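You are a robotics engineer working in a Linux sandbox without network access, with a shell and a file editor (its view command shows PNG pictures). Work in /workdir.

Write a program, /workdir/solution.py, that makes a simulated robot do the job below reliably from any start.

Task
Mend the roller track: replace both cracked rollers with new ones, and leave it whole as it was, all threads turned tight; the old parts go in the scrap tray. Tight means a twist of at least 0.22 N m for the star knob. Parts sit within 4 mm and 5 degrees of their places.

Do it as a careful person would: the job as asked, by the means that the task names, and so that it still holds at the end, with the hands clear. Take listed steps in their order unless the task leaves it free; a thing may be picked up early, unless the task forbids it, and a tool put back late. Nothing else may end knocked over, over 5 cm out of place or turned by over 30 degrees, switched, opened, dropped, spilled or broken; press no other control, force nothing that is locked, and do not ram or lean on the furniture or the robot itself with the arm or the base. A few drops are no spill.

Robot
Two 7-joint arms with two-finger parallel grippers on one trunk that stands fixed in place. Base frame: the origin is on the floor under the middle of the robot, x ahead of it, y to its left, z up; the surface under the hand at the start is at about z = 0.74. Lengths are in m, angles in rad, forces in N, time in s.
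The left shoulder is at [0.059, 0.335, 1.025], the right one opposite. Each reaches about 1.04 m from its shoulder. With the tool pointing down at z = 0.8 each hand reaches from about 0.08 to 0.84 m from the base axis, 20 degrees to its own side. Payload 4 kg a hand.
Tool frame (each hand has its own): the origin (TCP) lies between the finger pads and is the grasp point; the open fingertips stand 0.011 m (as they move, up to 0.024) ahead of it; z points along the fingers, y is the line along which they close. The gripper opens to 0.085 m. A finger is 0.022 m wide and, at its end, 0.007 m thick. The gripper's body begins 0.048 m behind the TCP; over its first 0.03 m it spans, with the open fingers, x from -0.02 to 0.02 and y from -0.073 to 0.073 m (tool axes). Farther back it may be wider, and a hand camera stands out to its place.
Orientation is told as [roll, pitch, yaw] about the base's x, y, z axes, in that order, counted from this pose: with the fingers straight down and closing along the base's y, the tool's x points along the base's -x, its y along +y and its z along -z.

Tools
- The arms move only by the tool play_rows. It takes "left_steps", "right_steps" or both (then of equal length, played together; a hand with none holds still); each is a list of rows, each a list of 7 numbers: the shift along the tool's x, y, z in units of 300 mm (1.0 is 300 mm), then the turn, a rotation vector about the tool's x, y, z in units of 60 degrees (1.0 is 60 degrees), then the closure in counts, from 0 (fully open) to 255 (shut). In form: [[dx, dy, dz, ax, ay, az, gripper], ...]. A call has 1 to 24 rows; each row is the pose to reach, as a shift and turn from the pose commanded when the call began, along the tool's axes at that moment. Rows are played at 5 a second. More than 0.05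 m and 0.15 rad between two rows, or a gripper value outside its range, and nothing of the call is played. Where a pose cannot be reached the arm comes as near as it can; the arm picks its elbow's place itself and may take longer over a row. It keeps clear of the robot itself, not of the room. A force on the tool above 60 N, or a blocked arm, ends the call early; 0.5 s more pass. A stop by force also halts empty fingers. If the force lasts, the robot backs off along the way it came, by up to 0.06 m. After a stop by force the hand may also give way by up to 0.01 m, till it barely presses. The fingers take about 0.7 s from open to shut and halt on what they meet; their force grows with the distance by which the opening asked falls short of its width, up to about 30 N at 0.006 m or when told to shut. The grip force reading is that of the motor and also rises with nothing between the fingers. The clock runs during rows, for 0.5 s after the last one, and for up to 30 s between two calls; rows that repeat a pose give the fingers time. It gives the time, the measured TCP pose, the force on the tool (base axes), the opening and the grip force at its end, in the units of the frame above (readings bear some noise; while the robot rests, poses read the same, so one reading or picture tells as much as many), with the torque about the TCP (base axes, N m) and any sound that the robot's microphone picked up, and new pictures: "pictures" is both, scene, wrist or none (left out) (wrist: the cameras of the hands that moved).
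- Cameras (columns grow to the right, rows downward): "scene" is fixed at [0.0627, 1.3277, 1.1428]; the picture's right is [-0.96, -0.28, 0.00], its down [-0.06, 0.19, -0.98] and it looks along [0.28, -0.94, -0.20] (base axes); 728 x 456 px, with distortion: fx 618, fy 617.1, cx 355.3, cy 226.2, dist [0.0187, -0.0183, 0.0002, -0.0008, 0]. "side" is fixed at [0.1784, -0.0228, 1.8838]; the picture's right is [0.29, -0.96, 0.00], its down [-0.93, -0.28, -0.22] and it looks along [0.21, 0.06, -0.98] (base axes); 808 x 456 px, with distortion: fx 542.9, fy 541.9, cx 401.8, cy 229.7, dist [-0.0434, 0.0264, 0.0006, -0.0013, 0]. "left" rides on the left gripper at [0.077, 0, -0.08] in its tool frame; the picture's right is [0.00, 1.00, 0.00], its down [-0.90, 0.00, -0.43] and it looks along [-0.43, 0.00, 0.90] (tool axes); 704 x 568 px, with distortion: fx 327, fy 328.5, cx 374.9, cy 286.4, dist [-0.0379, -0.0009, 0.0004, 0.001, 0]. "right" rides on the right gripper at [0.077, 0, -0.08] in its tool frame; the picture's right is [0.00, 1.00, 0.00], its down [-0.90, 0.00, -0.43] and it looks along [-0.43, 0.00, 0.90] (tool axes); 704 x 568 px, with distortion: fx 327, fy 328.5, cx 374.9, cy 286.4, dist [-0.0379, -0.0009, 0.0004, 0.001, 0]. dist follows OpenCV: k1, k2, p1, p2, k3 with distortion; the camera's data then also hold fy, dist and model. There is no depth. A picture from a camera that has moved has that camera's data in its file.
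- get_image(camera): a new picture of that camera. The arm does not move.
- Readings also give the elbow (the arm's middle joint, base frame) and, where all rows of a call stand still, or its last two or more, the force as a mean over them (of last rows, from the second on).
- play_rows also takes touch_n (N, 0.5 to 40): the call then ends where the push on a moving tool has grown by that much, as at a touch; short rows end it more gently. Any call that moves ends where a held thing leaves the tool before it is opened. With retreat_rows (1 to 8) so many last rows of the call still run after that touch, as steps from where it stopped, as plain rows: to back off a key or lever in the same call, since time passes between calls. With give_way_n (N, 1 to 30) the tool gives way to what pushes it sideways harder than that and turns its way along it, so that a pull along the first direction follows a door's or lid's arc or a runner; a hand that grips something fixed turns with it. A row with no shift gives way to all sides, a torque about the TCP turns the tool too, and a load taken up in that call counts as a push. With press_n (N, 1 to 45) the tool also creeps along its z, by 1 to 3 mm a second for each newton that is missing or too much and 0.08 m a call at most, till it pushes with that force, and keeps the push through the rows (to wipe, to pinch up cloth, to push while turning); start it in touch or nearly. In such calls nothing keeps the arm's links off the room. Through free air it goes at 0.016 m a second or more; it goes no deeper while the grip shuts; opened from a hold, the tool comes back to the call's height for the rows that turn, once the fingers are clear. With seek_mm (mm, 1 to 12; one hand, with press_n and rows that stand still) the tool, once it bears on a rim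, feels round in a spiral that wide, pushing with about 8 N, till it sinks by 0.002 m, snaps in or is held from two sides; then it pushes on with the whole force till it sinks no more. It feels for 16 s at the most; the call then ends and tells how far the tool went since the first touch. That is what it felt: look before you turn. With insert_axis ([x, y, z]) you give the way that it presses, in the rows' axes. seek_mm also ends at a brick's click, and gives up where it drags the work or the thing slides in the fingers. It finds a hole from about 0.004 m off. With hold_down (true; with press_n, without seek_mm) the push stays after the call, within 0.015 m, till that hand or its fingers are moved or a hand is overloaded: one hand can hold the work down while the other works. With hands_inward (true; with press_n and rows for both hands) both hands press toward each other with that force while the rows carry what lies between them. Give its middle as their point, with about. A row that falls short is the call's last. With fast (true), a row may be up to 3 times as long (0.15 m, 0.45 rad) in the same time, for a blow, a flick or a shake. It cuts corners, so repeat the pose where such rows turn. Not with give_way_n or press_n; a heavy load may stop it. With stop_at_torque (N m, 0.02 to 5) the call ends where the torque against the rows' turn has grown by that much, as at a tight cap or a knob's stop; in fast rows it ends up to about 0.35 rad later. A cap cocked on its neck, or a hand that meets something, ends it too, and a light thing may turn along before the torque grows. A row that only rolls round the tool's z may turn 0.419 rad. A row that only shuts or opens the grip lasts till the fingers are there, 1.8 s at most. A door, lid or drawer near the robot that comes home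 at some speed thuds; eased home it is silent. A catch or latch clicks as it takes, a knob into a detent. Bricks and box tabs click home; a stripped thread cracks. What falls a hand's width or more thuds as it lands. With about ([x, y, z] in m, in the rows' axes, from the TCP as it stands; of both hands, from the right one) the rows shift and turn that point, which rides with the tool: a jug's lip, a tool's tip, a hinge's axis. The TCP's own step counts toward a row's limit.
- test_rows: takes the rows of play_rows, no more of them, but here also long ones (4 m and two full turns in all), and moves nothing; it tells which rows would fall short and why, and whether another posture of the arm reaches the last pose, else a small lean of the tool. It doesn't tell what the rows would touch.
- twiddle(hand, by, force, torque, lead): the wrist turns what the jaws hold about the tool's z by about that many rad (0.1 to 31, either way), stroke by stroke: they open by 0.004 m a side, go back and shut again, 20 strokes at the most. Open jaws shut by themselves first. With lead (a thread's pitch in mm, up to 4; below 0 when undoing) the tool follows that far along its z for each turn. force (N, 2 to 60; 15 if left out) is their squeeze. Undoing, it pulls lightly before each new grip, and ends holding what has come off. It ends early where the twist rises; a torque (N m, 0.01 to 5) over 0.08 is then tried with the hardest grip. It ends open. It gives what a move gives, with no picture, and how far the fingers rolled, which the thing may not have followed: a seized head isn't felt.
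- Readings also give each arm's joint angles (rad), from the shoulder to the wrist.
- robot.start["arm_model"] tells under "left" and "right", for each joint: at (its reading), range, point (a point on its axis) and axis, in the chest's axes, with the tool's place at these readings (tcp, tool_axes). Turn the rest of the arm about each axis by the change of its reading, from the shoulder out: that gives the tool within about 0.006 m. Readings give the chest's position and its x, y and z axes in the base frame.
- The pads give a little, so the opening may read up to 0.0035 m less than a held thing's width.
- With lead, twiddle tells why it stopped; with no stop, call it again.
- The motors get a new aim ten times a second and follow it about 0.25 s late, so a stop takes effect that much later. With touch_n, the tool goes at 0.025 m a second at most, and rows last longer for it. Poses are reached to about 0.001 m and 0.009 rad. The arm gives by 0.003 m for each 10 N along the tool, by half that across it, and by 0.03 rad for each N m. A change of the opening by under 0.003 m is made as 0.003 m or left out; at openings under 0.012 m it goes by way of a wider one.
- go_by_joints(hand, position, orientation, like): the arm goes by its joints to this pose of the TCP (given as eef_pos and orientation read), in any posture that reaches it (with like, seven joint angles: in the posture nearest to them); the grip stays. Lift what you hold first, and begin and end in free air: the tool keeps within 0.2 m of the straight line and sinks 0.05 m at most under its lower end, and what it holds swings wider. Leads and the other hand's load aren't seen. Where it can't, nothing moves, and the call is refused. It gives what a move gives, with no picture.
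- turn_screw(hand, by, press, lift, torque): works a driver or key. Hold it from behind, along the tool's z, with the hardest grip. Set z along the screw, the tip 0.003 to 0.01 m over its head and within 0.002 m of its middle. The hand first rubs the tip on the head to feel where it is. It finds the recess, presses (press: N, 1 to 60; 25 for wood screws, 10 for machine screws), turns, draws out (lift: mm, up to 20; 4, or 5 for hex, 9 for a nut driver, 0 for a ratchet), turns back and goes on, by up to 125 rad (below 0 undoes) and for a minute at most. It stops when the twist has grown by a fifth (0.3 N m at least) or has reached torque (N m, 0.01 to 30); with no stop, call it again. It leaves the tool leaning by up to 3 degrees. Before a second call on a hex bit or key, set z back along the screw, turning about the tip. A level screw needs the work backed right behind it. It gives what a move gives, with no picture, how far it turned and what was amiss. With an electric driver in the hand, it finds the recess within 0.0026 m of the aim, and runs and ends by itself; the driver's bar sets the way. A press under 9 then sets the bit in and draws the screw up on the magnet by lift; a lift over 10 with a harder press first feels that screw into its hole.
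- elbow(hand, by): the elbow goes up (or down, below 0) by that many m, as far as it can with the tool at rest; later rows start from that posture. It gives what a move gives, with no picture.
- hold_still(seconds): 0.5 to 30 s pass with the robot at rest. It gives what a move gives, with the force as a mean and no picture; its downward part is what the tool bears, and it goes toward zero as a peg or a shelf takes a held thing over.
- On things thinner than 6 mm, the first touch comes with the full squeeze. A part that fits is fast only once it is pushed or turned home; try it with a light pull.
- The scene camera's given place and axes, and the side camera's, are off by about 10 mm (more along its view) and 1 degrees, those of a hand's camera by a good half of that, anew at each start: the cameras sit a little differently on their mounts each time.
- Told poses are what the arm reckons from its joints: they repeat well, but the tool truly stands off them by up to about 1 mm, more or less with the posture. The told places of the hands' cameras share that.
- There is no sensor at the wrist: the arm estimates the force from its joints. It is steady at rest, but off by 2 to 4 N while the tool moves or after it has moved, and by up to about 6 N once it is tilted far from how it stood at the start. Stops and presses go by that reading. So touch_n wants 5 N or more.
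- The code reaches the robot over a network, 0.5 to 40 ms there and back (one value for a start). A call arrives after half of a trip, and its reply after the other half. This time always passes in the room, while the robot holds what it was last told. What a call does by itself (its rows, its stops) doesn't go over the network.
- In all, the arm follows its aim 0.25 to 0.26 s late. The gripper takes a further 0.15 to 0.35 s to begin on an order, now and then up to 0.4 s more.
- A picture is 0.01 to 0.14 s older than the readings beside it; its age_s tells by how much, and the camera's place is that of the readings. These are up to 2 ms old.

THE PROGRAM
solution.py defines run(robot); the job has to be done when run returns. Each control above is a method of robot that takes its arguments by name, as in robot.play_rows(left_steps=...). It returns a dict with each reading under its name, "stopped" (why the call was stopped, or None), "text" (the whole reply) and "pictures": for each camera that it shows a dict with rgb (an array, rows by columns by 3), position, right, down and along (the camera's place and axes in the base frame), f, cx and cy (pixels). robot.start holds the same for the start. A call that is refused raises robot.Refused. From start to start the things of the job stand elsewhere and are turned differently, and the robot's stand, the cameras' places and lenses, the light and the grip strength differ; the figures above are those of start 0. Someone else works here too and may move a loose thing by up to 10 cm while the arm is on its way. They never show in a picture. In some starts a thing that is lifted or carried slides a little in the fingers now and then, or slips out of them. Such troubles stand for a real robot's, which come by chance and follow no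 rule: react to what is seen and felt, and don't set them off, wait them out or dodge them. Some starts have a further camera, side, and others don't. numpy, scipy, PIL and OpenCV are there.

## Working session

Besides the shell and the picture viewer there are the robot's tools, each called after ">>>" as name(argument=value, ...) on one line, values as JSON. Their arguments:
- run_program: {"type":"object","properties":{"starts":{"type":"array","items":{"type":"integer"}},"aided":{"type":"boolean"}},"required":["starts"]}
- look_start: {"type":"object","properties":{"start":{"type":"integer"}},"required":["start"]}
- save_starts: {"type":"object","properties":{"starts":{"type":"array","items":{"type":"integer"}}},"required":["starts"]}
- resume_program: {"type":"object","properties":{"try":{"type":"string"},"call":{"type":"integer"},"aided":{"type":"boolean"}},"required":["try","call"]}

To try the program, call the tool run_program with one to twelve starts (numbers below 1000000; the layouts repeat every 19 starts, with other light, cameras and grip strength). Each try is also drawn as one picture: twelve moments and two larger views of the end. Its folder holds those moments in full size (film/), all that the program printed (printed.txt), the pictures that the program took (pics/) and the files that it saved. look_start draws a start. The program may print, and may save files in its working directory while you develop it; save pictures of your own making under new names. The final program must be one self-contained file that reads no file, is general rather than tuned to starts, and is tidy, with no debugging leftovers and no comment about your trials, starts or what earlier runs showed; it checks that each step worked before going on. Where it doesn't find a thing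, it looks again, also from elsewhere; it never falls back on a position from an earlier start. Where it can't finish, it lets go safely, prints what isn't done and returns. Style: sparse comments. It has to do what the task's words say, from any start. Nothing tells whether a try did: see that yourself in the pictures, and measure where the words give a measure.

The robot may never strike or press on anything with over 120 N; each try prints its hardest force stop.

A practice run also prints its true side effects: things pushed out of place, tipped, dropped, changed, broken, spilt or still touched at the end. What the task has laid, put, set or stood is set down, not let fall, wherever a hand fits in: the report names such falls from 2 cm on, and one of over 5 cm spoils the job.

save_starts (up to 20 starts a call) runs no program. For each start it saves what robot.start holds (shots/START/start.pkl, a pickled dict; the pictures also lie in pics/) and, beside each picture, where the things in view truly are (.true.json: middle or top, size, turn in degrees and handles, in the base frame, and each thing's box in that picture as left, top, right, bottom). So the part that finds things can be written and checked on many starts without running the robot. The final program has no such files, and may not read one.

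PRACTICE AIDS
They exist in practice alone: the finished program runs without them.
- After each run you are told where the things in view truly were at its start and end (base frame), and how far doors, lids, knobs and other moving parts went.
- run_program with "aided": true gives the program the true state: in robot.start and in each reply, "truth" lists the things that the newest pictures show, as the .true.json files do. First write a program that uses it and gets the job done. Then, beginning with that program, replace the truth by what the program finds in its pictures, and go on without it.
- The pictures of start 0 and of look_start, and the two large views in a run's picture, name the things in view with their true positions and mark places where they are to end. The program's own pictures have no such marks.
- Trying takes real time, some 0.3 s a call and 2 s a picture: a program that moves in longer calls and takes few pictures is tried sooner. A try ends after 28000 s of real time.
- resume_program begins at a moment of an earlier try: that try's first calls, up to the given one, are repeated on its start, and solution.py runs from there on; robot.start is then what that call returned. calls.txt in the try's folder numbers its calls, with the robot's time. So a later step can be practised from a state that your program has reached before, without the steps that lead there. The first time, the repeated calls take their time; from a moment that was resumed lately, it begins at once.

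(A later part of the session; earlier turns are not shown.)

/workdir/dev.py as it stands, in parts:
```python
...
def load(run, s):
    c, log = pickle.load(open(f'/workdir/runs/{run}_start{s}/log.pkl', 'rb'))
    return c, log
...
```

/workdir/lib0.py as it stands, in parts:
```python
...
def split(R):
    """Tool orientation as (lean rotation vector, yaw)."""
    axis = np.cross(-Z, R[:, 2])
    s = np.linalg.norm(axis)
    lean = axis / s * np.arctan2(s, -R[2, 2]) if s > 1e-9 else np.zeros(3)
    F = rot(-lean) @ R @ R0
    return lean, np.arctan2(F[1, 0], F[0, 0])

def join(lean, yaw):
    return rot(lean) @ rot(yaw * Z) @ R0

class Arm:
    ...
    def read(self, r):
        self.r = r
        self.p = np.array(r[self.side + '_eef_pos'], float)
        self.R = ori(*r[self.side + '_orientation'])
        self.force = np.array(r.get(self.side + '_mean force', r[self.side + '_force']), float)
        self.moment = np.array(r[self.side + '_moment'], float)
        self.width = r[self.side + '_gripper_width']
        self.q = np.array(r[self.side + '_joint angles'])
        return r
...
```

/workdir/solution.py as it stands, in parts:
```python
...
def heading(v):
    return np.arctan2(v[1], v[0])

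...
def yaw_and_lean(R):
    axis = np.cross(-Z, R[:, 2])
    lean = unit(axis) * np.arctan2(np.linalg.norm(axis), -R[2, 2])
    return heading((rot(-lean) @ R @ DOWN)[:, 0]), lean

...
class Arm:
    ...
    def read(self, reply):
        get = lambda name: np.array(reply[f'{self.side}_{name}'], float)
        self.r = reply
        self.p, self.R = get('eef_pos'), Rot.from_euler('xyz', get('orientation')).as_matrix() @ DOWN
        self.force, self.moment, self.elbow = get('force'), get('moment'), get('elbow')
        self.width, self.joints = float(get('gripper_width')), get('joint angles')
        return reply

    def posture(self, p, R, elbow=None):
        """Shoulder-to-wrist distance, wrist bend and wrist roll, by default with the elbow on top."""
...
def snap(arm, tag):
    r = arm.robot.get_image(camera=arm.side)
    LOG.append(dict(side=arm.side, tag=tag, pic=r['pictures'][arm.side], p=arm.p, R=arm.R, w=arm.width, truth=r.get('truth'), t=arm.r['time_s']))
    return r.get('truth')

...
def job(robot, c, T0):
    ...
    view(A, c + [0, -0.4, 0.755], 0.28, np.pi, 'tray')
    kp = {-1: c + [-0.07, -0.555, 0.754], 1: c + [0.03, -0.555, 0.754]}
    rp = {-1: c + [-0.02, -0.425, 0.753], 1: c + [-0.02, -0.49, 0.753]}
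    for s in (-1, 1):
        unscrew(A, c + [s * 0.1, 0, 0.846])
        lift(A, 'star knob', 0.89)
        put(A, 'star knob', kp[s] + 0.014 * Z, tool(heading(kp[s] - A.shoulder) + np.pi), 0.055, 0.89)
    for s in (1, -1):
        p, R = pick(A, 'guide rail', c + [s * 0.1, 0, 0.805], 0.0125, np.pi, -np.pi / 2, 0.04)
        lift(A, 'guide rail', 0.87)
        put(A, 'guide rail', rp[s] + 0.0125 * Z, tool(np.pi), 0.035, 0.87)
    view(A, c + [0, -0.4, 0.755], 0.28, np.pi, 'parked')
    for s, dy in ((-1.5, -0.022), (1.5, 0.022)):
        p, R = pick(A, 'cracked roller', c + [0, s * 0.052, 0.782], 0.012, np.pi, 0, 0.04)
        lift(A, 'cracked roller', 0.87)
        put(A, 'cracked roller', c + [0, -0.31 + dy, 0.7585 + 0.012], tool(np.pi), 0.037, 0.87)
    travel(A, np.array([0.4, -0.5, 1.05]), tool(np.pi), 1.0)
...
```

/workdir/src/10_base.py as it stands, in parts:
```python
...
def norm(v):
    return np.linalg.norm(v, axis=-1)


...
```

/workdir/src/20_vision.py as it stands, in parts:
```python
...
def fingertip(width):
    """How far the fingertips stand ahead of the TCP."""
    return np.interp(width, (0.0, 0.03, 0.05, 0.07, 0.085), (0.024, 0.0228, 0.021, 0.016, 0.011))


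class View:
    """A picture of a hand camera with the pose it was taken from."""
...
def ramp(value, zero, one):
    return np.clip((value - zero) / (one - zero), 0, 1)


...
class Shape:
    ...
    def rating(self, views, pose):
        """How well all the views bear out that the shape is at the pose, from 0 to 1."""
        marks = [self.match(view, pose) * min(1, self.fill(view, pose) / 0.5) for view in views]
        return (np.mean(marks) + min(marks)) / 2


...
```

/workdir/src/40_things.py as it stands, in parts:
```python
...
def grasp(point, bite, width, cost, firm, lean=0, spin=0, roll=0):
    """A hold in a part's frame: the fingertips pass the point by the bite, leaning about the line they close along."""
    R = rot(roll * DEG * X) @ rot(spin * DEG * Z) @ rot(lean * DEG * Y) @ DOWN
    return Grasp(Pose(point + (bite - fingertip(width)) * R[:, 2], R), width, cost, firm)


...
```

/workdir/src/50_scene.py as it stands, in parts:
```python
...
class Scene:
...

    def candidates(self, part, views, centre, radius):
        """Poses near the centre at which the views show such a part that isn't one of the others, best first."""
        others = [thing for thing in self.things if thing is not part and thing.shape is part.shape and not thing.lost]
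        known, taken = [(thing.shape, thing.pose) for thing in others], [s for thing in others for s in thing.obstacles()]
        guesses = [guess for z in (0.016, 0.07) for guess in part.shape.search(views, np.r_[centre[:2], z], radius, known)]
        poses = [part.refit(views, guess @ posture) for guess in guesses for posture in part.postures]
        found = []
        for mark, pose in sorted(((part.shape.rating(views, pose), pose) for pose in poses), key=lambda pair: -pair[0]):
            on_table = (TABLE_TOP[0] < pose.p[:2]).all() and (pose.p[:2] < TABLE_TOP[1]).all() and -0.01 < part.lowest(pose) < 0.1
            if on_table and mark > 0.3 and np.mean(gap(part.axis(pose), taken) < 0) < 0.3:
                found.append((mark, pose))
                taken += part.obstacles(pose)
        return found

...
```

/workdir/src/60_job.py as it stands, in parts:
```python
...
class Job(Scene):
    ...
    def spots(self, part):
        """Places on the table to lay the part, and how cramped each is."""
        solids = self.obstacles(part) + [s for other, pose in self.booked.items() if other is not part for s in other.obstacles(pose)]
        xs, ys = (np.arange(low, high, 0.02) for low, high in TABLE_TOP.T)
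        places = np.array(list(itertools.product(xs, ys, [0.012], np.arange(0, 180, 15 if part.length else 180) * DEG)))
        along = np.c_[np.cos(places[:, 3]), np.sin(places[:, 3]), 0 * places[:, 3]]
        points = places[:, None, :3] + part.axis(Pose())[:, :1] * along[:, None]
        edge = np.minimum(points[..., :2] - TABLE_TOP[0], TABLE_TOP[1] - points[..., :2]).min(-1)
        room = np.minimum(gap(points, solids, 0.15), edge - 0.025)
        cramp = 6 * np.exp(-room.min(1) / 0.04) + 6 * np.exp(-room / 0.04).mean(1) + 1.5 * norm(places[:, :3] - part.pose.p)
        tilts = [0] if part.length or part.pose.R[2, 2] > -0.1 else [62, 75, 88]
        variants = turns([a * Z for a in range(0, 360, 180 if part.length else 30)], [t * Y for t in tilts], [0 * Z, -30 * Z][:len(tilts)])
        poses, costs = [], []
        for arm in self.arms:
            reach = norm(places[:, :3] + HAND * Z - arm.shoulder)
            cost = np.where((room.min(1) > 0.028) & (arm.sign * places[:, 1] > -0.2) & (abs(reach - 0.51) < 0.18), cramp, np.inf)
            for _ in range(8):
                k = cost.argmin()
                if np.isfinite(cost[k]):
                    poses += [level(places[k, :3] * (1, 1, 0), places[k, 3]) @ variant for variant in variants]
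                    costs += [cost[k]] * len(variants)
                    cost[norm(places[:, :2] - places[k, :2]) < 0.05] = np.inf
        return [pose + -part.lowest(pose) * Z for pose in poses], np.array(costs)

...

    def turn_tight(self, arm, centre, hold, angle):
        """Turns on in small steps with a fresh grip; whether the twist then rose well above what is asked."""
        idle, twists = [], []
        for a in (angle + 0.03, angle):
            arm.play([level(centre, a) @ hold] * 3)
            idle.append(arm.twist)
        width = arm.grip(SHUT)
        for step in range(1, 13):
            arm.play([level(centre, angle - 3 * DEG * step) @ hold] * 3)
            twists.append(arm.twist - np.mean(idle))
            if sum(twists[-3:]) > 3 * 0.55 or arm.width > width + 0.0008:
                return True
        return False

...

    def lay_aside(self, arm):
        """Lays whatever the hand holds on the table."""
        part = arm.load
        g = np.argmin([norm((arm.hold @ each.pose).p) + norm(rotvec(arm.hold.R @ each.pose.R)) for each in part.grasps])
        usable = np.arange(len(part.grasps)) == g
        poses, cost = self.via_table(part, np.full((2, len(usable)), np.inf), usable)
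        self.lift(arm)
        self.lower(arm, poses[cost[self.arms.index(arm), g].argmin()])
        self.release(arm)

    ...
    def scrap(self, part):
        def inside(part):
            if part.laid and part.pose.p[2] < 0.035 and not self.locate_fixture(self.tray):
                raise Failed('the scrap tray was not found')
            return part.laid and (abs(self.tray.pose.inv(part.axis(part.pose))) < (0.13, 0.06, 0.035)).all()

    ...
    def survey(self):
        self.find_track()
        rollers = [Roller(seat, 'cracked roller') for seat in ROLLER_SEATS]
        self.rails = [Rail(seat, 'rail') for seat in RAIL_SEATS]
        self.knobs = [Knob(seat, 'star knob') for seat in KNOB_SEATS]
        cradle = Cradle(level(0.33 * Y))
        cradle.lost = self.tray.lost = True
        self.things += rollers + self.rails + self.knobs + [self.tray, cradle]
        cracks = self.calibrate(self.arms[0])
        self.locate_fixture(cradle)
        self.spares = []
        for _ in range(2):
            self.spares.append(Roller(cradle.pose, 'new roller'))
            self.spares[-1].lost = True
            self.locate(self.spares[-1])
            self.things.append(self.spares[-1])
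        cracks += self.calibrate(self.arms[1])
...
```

View /workdir/pics/t.png

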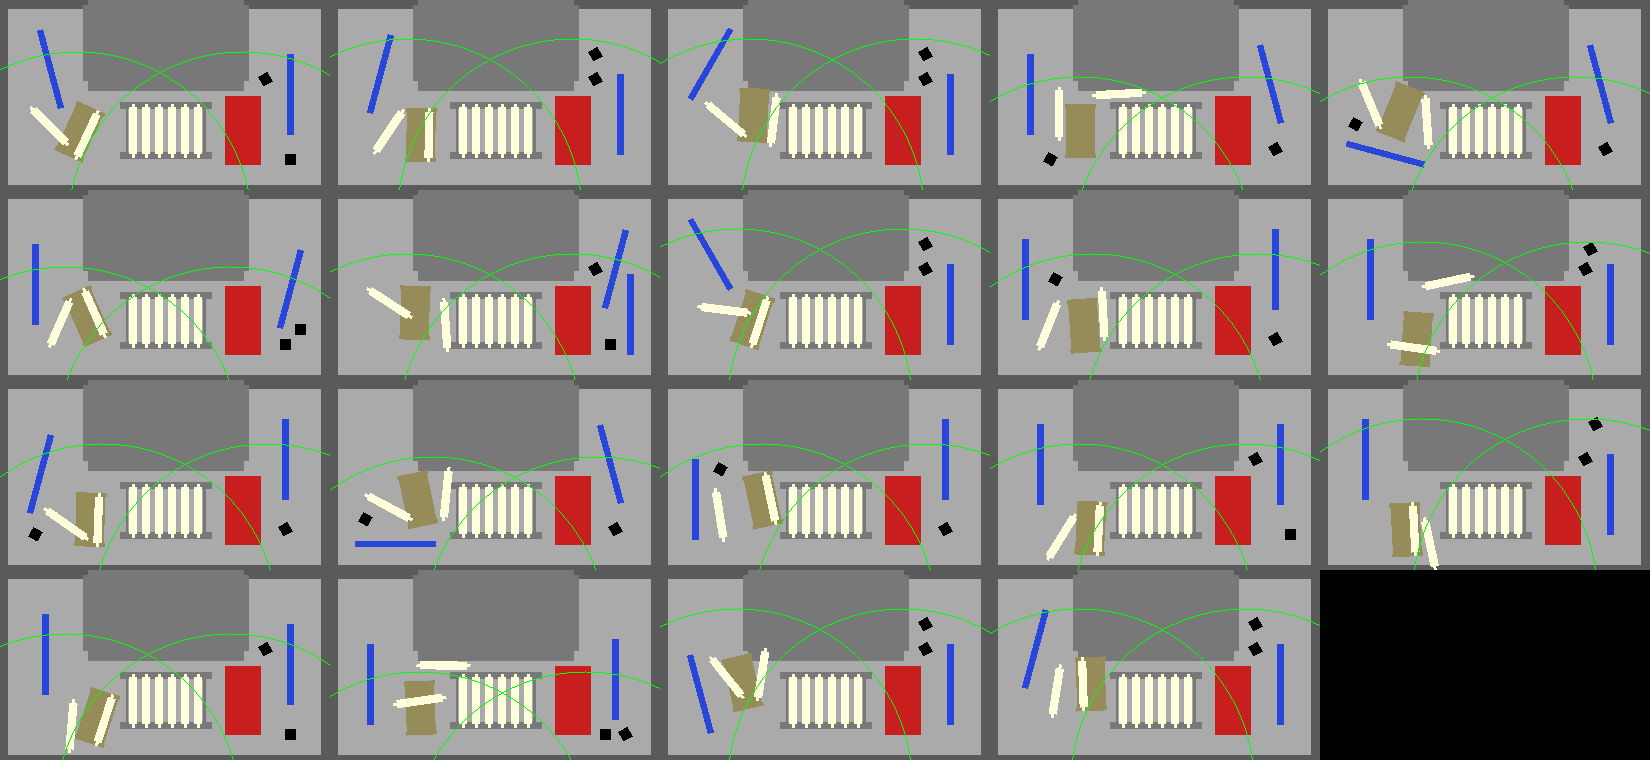

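```bash
cd /workdir; python3 - <<'E'
s=open('/workdir/src/60_job.py').read()
s=s.replace("edge - 0.025)","edge - 0.05)")
s=s.replace("cost = np.where((room.min(1) > 0.028) & (arm.sign * places[:, 1] > -0.2) & (abs(reach - 0.51) < 0.18), cramp, np.inf)","fit = (room.min(1) > 0.022) & (arm.sign * places[:, 1] > -0.2) & (abs(reach - 0.51) < 0.18)\n            cost = np.where(fit, cramp + 1.5 * ramp(reach, 0.58, 0.69), np.inf)")
open('/workdir/src/60_job.py','w').write(s)
E
cat > tail.py <<'E'


# ---- development logging
import pickle, sys, time, traceback
LOG, STATE = [], dict(tag='', depth=0, t=0, truth=None, job=None)
def say(*a): print(f"{STATE['t']:5.0f}", '  ' * STATE['depth'], *a)
def true_of(part, arm):
    T = [t for t in STATE['truth'] or [] if part.name.split()[-1] in t['name'] and 'cradle' not in t['name']]
    if not T: return None
    c0 = STATE.get('c0')
    if c0 is None: return None
    t = min(T, key=lambda t: norm(np.array(t['centre']) - c0 - part.pose.p))
    return f"err {((part.pose.p - np.array(t['centre']) + c0) * 1000).round(1)} true yaw {t['yaw']} tilt {t['tilt']}"
def brief(v):
    if isinstance(v, Part): return f"<{v.name} {(v.pose.p * 1000).round().astype(int)} yaw {heading(v.pose.R[:, 0]) / DEG:.1f} tilt {np.arccos(np.clip(v.pose.R[2, 2], -1, 1)) / DEG:.1f}{' LOST' if v.lost else ''}>"
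    if isinstance(v, Thing): return f"<{type(v).__name__} {(v.pose.p * 1000).round().astype(int)} yaw {heading(v.pose.R[:, 0]) / DEG:.1f}>"
    if isinstance(v, Arm): return v.side
    if isinstance(v, Way): return f"{v.arm.side} w {v.grasp.width} off {(v.grasp.pose(fingertip(v.grasp.width) * Z) * 1000).round()} lean {norm(yaw_and_lean(v.start @ v.grasp.pose)[1]) / DEG:.0f}/{norm(yaw_and_lean(v.goal @ v.grasp.pose)[1]) / DEG:.0f} to {v.goal.p.round(2)} final {bool(v.final)}"
    if isinstance(v, Pose): return f"{(v.p * 1000).round().astype(int)}"
    if isinstance(v, float): return f"{v:.4f}"
    if isinstance(v, list) and v and isinstance(v[0], tuple): return str([(round(float(m), 2), (p.p * 1000).round().astype(int).tolist(), round(np.arccos(np.clip(p.R[2, 2], -1, 1)) / DEG)) for m, p in v[:4]])
    if isinstance(v, (list, type(brief))) or callable(v): return ''
    return str(v)
def traced(cls, name, enter=True, leave=True):
    inner = getattr(cls, name)
    def outer(self, *a, **k):
        if enter: say(name, *map(brief, a))
        old = STATE['tag']; STATE['tag'] = name + ' ' + ' '.join(x.name for x in a if isinstance(x, Part)) + ' '.join(x.load.name for x in a if isinstance(x, Arm) and x.load); STATE['depth'] += enter
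        try:
            r = inner(self, *a, **k)
        except (Retry, Failed) as e:
            if not getattr(e, 'told', 0): say('!!!', name, type(e).__name__, e, 'picture', len(LOG)); e.told = 1
            raise
        finally:
            STATE['depth'] -= enter; STATE['tag'] = old
        if name == 'locate': say('located', brief(a[0]), 'marks', [round(float(a[0].shape.rating([v], a[0].pose)), 2) for v in a[0].views], true_of(a[0], None), 'picture', len(LOG))
        elif name == 'locate_fixture': say('fixture', brief(a[0]), r)
        elif name == 'take': say('held', round(a[1].arm.width, 4), true_of(a[0], None))
        elif name == 'lower':
            a[0].load.pose = a[0].tcp @ a[0].hold; say('contact', round(r * 1000, 1), 'hold', (a[0].hold.p * 1000).round(1), 'off', ((a[0].load.pose.p - a[1].p) * 1000).round(1))
        elif leave: say(name, '->', brief(r))
        return r
    setattr(cls, name, outer)
for n in ('bring', 'carry', 'lay_aside', 'hand_over', 'drag'):
    if hasattr(Job, n): traced(Job, n, leave=False)
for n in ('locate', 'locate_fixture', 'candidates', 'calibrate', 'take', 'lower', 'feel_in', 'turn_tight', 'turning'): traced(Job, n, enter=False)
for n in ('unscrew', 'screw', 'seat', 'route', 'lift'): traced(Job, n, enter=False, leave=False)
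_look, _play = Arm.look, Arm.play
def look(self):
    r = self.robot.get_image(camera=self.side)
    STATE['truth'] = r.get('truth')
    pic = dict(r['pictures'][self.side]); pic['rgb'] = cv2.imencode('.png', pic['rgb'])[1]
    LOG.append(dict(side=self.side, tag=STATE['tag'], pic=pic, tcp=(self.tcp.p, self.tcp.R), w=self.width, truth=r.get('truth'), t=STATE['t'],
                    mount=(self.eye.mount.p, self.eye.mount.R), cream=self.eye.cream, hold=self.load and (self.hold.p, self.hold.R),
                    things=[(type(t).__name__, t.pose.p, t.pose.R, t.lost) for t in STATE['job'].things]))
    return View(r['pictures'][self.side], self.tcp, self.width, self.eye)
def play(self, poses, opening=None, **o):
    s = _play(self, poses, opening, **o)
    STATE['t'] = self.reply['time_s']
    if s and not ('touch_n' in o and 'changed by' in s): say('stop', self.side, STATE['tag'], s[:90], 'at', self.tcp.p.round(3), 'w', self.width, 'post', np.round(self.posture(self.tcp.p, self.tcp.R, self.elbow), 2), 'q', np.round(self.reply[self.side + '_joint angles'], 2))
    return s
Arm.look, Arm.play = look, play
_init, _run = Job.__init__, run
def init(self, robot):
    _init(self, robot); STATE['job'] = self
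Job.__init__ = init
def run(robot):
    out, sys.stdout = sys.stdout, open('log.txt', 'w', buffering=1)
    np.set_printoptions(suppress=True, linewidth=220, legacy='1.25')
    T = [t['centre'] for t in robot.start.get('truth', []) if t['name'] == 'guide rail']
    if T: STATE['c0'] = np.r_[np.mean(T, 0)[:2], TABLE]
    t0 = time.time()
    try:
        (globals().get('experiment') or _run)(robot)
        say('END', round(time.time() - t0), 's real')
    except Exception as e:
        traceback.print_exc(file=sys.stdout); print('CRASH', repr(e), file=out)
    finally:
        pickle.dump((STATE.get('c0'), LOG), open('log.pkl', 'wb'))
E
cat > build.sh <<'E'
#!/bin/sh
cd /workdir; cat src/[0-9]*.py "$@" > solution.py; python3 -m py_compile solution.py && wc -l solution.py
E
chmod +x build.sh; ./build.sh tail.py
```

```text
1276 solution.py
```

>>> run_program(starts=[0], aided=true)

```text
start 0: the program ran to its end; ended at 688 s after 508 calls; force stops 0; side effects: none; picture: runs/015_start0/film.png
truly, at the start (base frame, m): roller middle [0.445, 0.11, 0.782], turned -90.0 degrees; roller middle [0.462, 0.444, 0.758], turned 135.0 degrees; roller middle [0.445, 0.006, 0.782], turned -90.0 degrees; roller middle [0.445, -0.046, 0.782], turned -90.0 degrees; roller middle [0.426, 0.294, 0.766], turned -115.0 degrees; roller middle [0.445, -0.15, 0.782], turned -90.0 degrees; guide rail middle [0.345, -0.02, 0.805], turned -90.0 degrees; guide rail middle [0.545, -0.02, 0.805], turned -90.0 degrees; star knob middle [0.345, -0.02, 0.832], turned -90.0 degrees; star knob middle [0.545, -0.02, 0.832], turned -90.0 degrees; cracked roller middle [0.445, 0.058, 0.782], turned -90.0 degrees; cracked roller middle [0.445, -0.098, 0.782], turned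 -90.0 degrees; track scrap top [0.445, -0.33, 0.744], turned -90.0 degrees; scrap tray middle [0.445, -0.33, 0.757], turned -90.0 degrees; roller cradle middle [0.44, 0.323, 0.756], turned -115.0 degrees
truly, at the end (base frame, m): roller middle [0.445, 0.11, 0.782], turned -90.0 degrees; roller middle [0.462, 0.444, 0.758], turned 135.0 degrees; roller middle [0.445, 0.006, 0.782], turned -90.0 degrees; roller middle [0.445, -0.046, 0.782], turned -90.0 degrees; roller middle [0.426, 0.294, 0.766], turned -115.0 degrees; roller middle [0.445, -0.15, 0.782], turned -90.0 degrees; guide rail middle [0.67, 0.441, 0.753], turned 15.0 degrees; guide rail middle [0.55, -0.519, 0.753], turned -180.0 degrees; star knob middle [0.409, -0.221, 0.754], turned 34.0 degrees; star knob middle [0.65, -0.418, 0.754], turned -90.0 degrees; cracked roller middle [0.445, 0.058, 0.782], turned -90.0 degrees; cracked roller middle [0.445, -0.353, 0.759], turned -90.0 degrees; track scrap top [0.445, -0.33, 0.744], turned -90.0 degrees; scrap tray middle [0.445, -0.33, 0.757], turned -90.0 degrees; roller cradle middle [0.44, 0.323, 0.756], turned -115.0 degrees
CRASH Failed('the cracked roller lies where no hand can take it')
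```

```bash
cd /workdir; wc -l src/*; cut -c1-230 runs/015_start0/log.txt
```

```text
   68 src/10_base.py
  322 src/20_vision.py
  136 src/30_arm.py
  137 src/40_things.py
  165 src/50_scene.py
  369 src/60_job.py
 1197 total
   33  calibrate -> [0.08433628 0.8940058  0.06758189 0.13515687 1.0653837  0.14574122]
   41  fixture <Cradle [ -4 345   0] yaw -24.3> True
   46  candidates -> [(0.97, [-18, 314, 26], 0), (0.8, [17, 463, 20], 2)]
   51  candidates -> [(0.97, [-18, 314, 26], 0), (0.59, [-13, 433, 20], 2)]
   51  located <new roller [-18 314  26] yaw -24.9 tilt 0.0> marks [0.97, 0.97] err [1.  0.  0.2] true yaw -115.0 tilt 0 picture 12
   57  candidates -> [(0.59, [17, 464, 18], 2)]
   64  candidates -> [(0.87, [17, 464, 18], 2)]
   64  located <new roller [ 17 464  18] yaw 45.1 tilt 1.9> marks [0.84, 0.96] err [ 0.4 -0.1  0.1] true yaw 135.0 tilt 2 picture 16
   97  calibrate -> [0.07902002 1.0041757  0.10217023 0.14553094 0.97956324 0.1407013 ]
  104  fixture <Tray [   0 -310    0] yaw 0.1> True
  104  turning -> (1, 21, 1.7453292519943295, 6.1086523819801535)
  104  turning -> (1, 21, 1.5707963267948966, 5.934119456780721)
  104  bring <star knob [100   0  92] yaw 0.0 tilt 0.0>  
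  114    located <star knob [100   0  92] yaw -0.6 tilt 1.3> marks [0.76, 0.78] err [ 0.2 -0.1  0.3] true yaw -90.0 tilt 0 picture 26
  114    carry <star knob [100   0  92] yaw -0.6 tilt 1.3> right w 0.0352 off [ 0.  0. -8.] lean 0/0 to [ 0.2  -0.4   0.01] final False
  130      held 0.0407 err [-0.   0.   0.5] true yaw -90.0 tilt 0
  253      contact 0.7 hold [ 1.1 -0.  14. ] off [ 0.7 -0.1  0.7]
  262    located <star knob [ 205 -399   15] yaw 120.3 tilt 1.3> marks [0.84, 0.81] err [ 0.4 -0.8  0.7] true yaw -90.0 tilt 0 picture 30
  262  bring <star knob [-100    0   92] yaw 0.0 tilt 0.0>  
  270    located <star knob [-100    1   93] yaw -0.1 tilt 1.4> marks [0.83, 0.81] err [-0.1  0.5  0.5] true yaw -90.0 tilt 0 picture 32
  270    carry <star knob [-100    1   93] yaw -0.1 tilt 1.4> right w 0.0352 off [ 0.  0. -8.] lean 0/0 to [-0.04 -0.2   0.01] final False
  288      held 0.0407 err [0.  0.  0.5] true yaw -90.0 tilt 0
  406      contact 0.7 hold [ 1.3 -0.1 13.3] off [0.6 0.4 0.7]
  414    located <star knob [ -36 -201   15] yaw -116.6 tilt 0.5> marks [0.86, 0.78] err [ 0.4 -0.4  0.6] true yaw 34.0 tilt 0 picture 36
  414  bring <rail [100   0  65] yaw 90.0 tilt 0.0>  
  422    located <rail [100  -1  65] yaw 90.0 tilt 2.0> marks [0.86, 0.94] err [ 0.2 -1.   0.4] true yaw -90.0 tilt 0 picture 38
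  422    carry <rail [100  -1  65] yaw 90.0 tilt 2.0> right w 0.021 off [ 0.  0. -9.] lean 2/0 to [ 0.1  -0.5   0.01] final False
  437      held 0.0207 err [ 0.3 -1.   0.3] true yaw -90.0 tilt 0
  455      contact 0.9 hold [ 1.1 -0.1 13. ] off [0.4 0.4 0.9]
  463    located <rail [ 105 -500   14] yaw 0.1 tilt 0.6> marks [0.97, 0.93] err [-0.2 -0.6  0.5] true yaw -180.0 tilt 0 picture 42
  463  bring <rail [-100    0   65] yaw 90.0 tilt 0.0>  
  474    located <rail [-100    0   65] yaw 90.0 tilt 0.4> marks [0.88, 0.93] err [ 0.  -0.   0.1] true yaw -90.0 tilt 0 picture 44
  474    carry <rail [-100    0   65] yaw 90.0 tilt 0.4> left w 0.021 off [ 0.  0. -9.] lean 0/0 to [0.22 0.46 0.01] final False
  489      held 0.0207 err [0.  0.1 0.1] true yaw -90.0 tilt 0
  504      contact -0.1 hold [ 0.2  0.3 14.2] off [ 0.8  0.1 -0.1]
  512    located <rail [226 460  13] yaw -164.9 tilt 0.4> marks [0.97, 0.76] err [ 0.6 -0.8  0.2] true yaw 15.0 tilt 0 picture 48
  512  bring <cracked roller [  0 -78  42] yaw 0.0 tilt 0.0>  
  523    located <cracked roller [  0 -79  42] yaw -0.0 tilt 0.1> marks [0.97, 0.94] err [ 0.2 -0.5  0.2] true yaw -90.0 tilt 0 picture 50
  523    carry <cracked roller [  0 -79  42] yaw -0.0 tilt 0.1> right w 0.0292 off [  0.   0. -10.] lean 0/0 to [ 0.   -0.33  0.02] final True
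  536      held 0.0292 err [ 0.2 -0.6  0.2] true yaw -90.0 tilt 0
  550      contact 0.6 hold [ 0.5 -0.  13.6] off [0.3 0.3 0.6]
  558    candidates -> [(0.45, [0, -334, 18], 0)]
  563    candidates -> [(0.48, [0, -334, 18], 1)]
  568    candidates -> [(0.45, [0, -334, 18], 0)]
  574    candidates -> [(0.53, [1, -333, 18], 0), (0.46, [-66, -564, 66], 0), (0.36, [-113, -361, 96], 4)]
  579    candidates -> [(0.43, [0, -334, 17], 0)]
  584    candidates -> [(0.48, [0, -334, 18], 1)]
  589    candidates -> [(0.46, [0, -334, 18], 0), (0.31, [-82, -364, 72], 2)]
  595    candidates -> 
  602    candidates -> 
  610    candidates -> [(0.59, [0, -333, 19], 0)]
  617    candidates -> [(0.43, [0, -334, 18], 0), (0.31, [-93, -399, 65], 3)]
  622    candidates -> [(0.46, [1, -334, 18], 1)]
  627    candidates -> [(0.47, [0, -334, 18], 1)]
  633    candidates -> [(0.53, [1, -333, 19], 0)]
  639    candidates -> [(0.49, [0, -334, 18], 1)]
  644    candidates -> [(0.47, [0, -334, 17], 1)]
  649    candidates -> [(0.46, [1, -334, 18], 1)]
  656    candidates -> [(0.77, [1, -333, 19], 0), (0.54, [259, -20, 22], 6), (0.37, [259, -161, 76], 13), (0.32, [262, -46, 60], 2)]
  662    candidates -> [(0.42, [0, -334, 17], 0)]
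  667    candidates -> [(0.46, [0, -334, 18], 1), (0.31, [-96, -366, 62], 2)]
  672    candidates -> [(0.44, [0, -334, 17], 1)]
  680    candidates -> [(0.56, [254, -50, 8], 0), (0.38, [265, 49, 54], 11)]
  680    located <cracked roller [254 -50  15] yaw 83.5 tilt 0.2> marks [0.15, 0.61] err [254.4 -23.7 -27.1] true yaw -90.0 tilt 0 picture 96
  688    fixture <Tray [   0 -309    0] yaw 0.1> True
  688    !!! bring Failed the cracked roller lies where no hand can take it picture 98
Traceback (most recent call last):
  File "solution.py", line 1271, in run
    (globals().get('experiment') or _run)(robot)
    ~~~~~~~~~~~~~~~~~~~~~~~~~~~~~~~~~~~~~^^^^^^^
  File "solution.py", line 1195, in run
    action(part)
    ~~~~~~^^^^^^
  File "solution.py", line 1147, in scrap
    self.bring(part, self.in_tray, inside)
    ~~~~~~~~~~^^^^^^^^^^^^^^^^^^^^^^^^^^^^
  File "solution.py", line 1227, in outer
    r = inner(self, *a, **k)
  File "solution.py", line 1128, in bring
    raise Failed(f'the {part.name} lies where no hand can take it')
<run_path>.Failed: the cracked roller lies where no hand can take it
```

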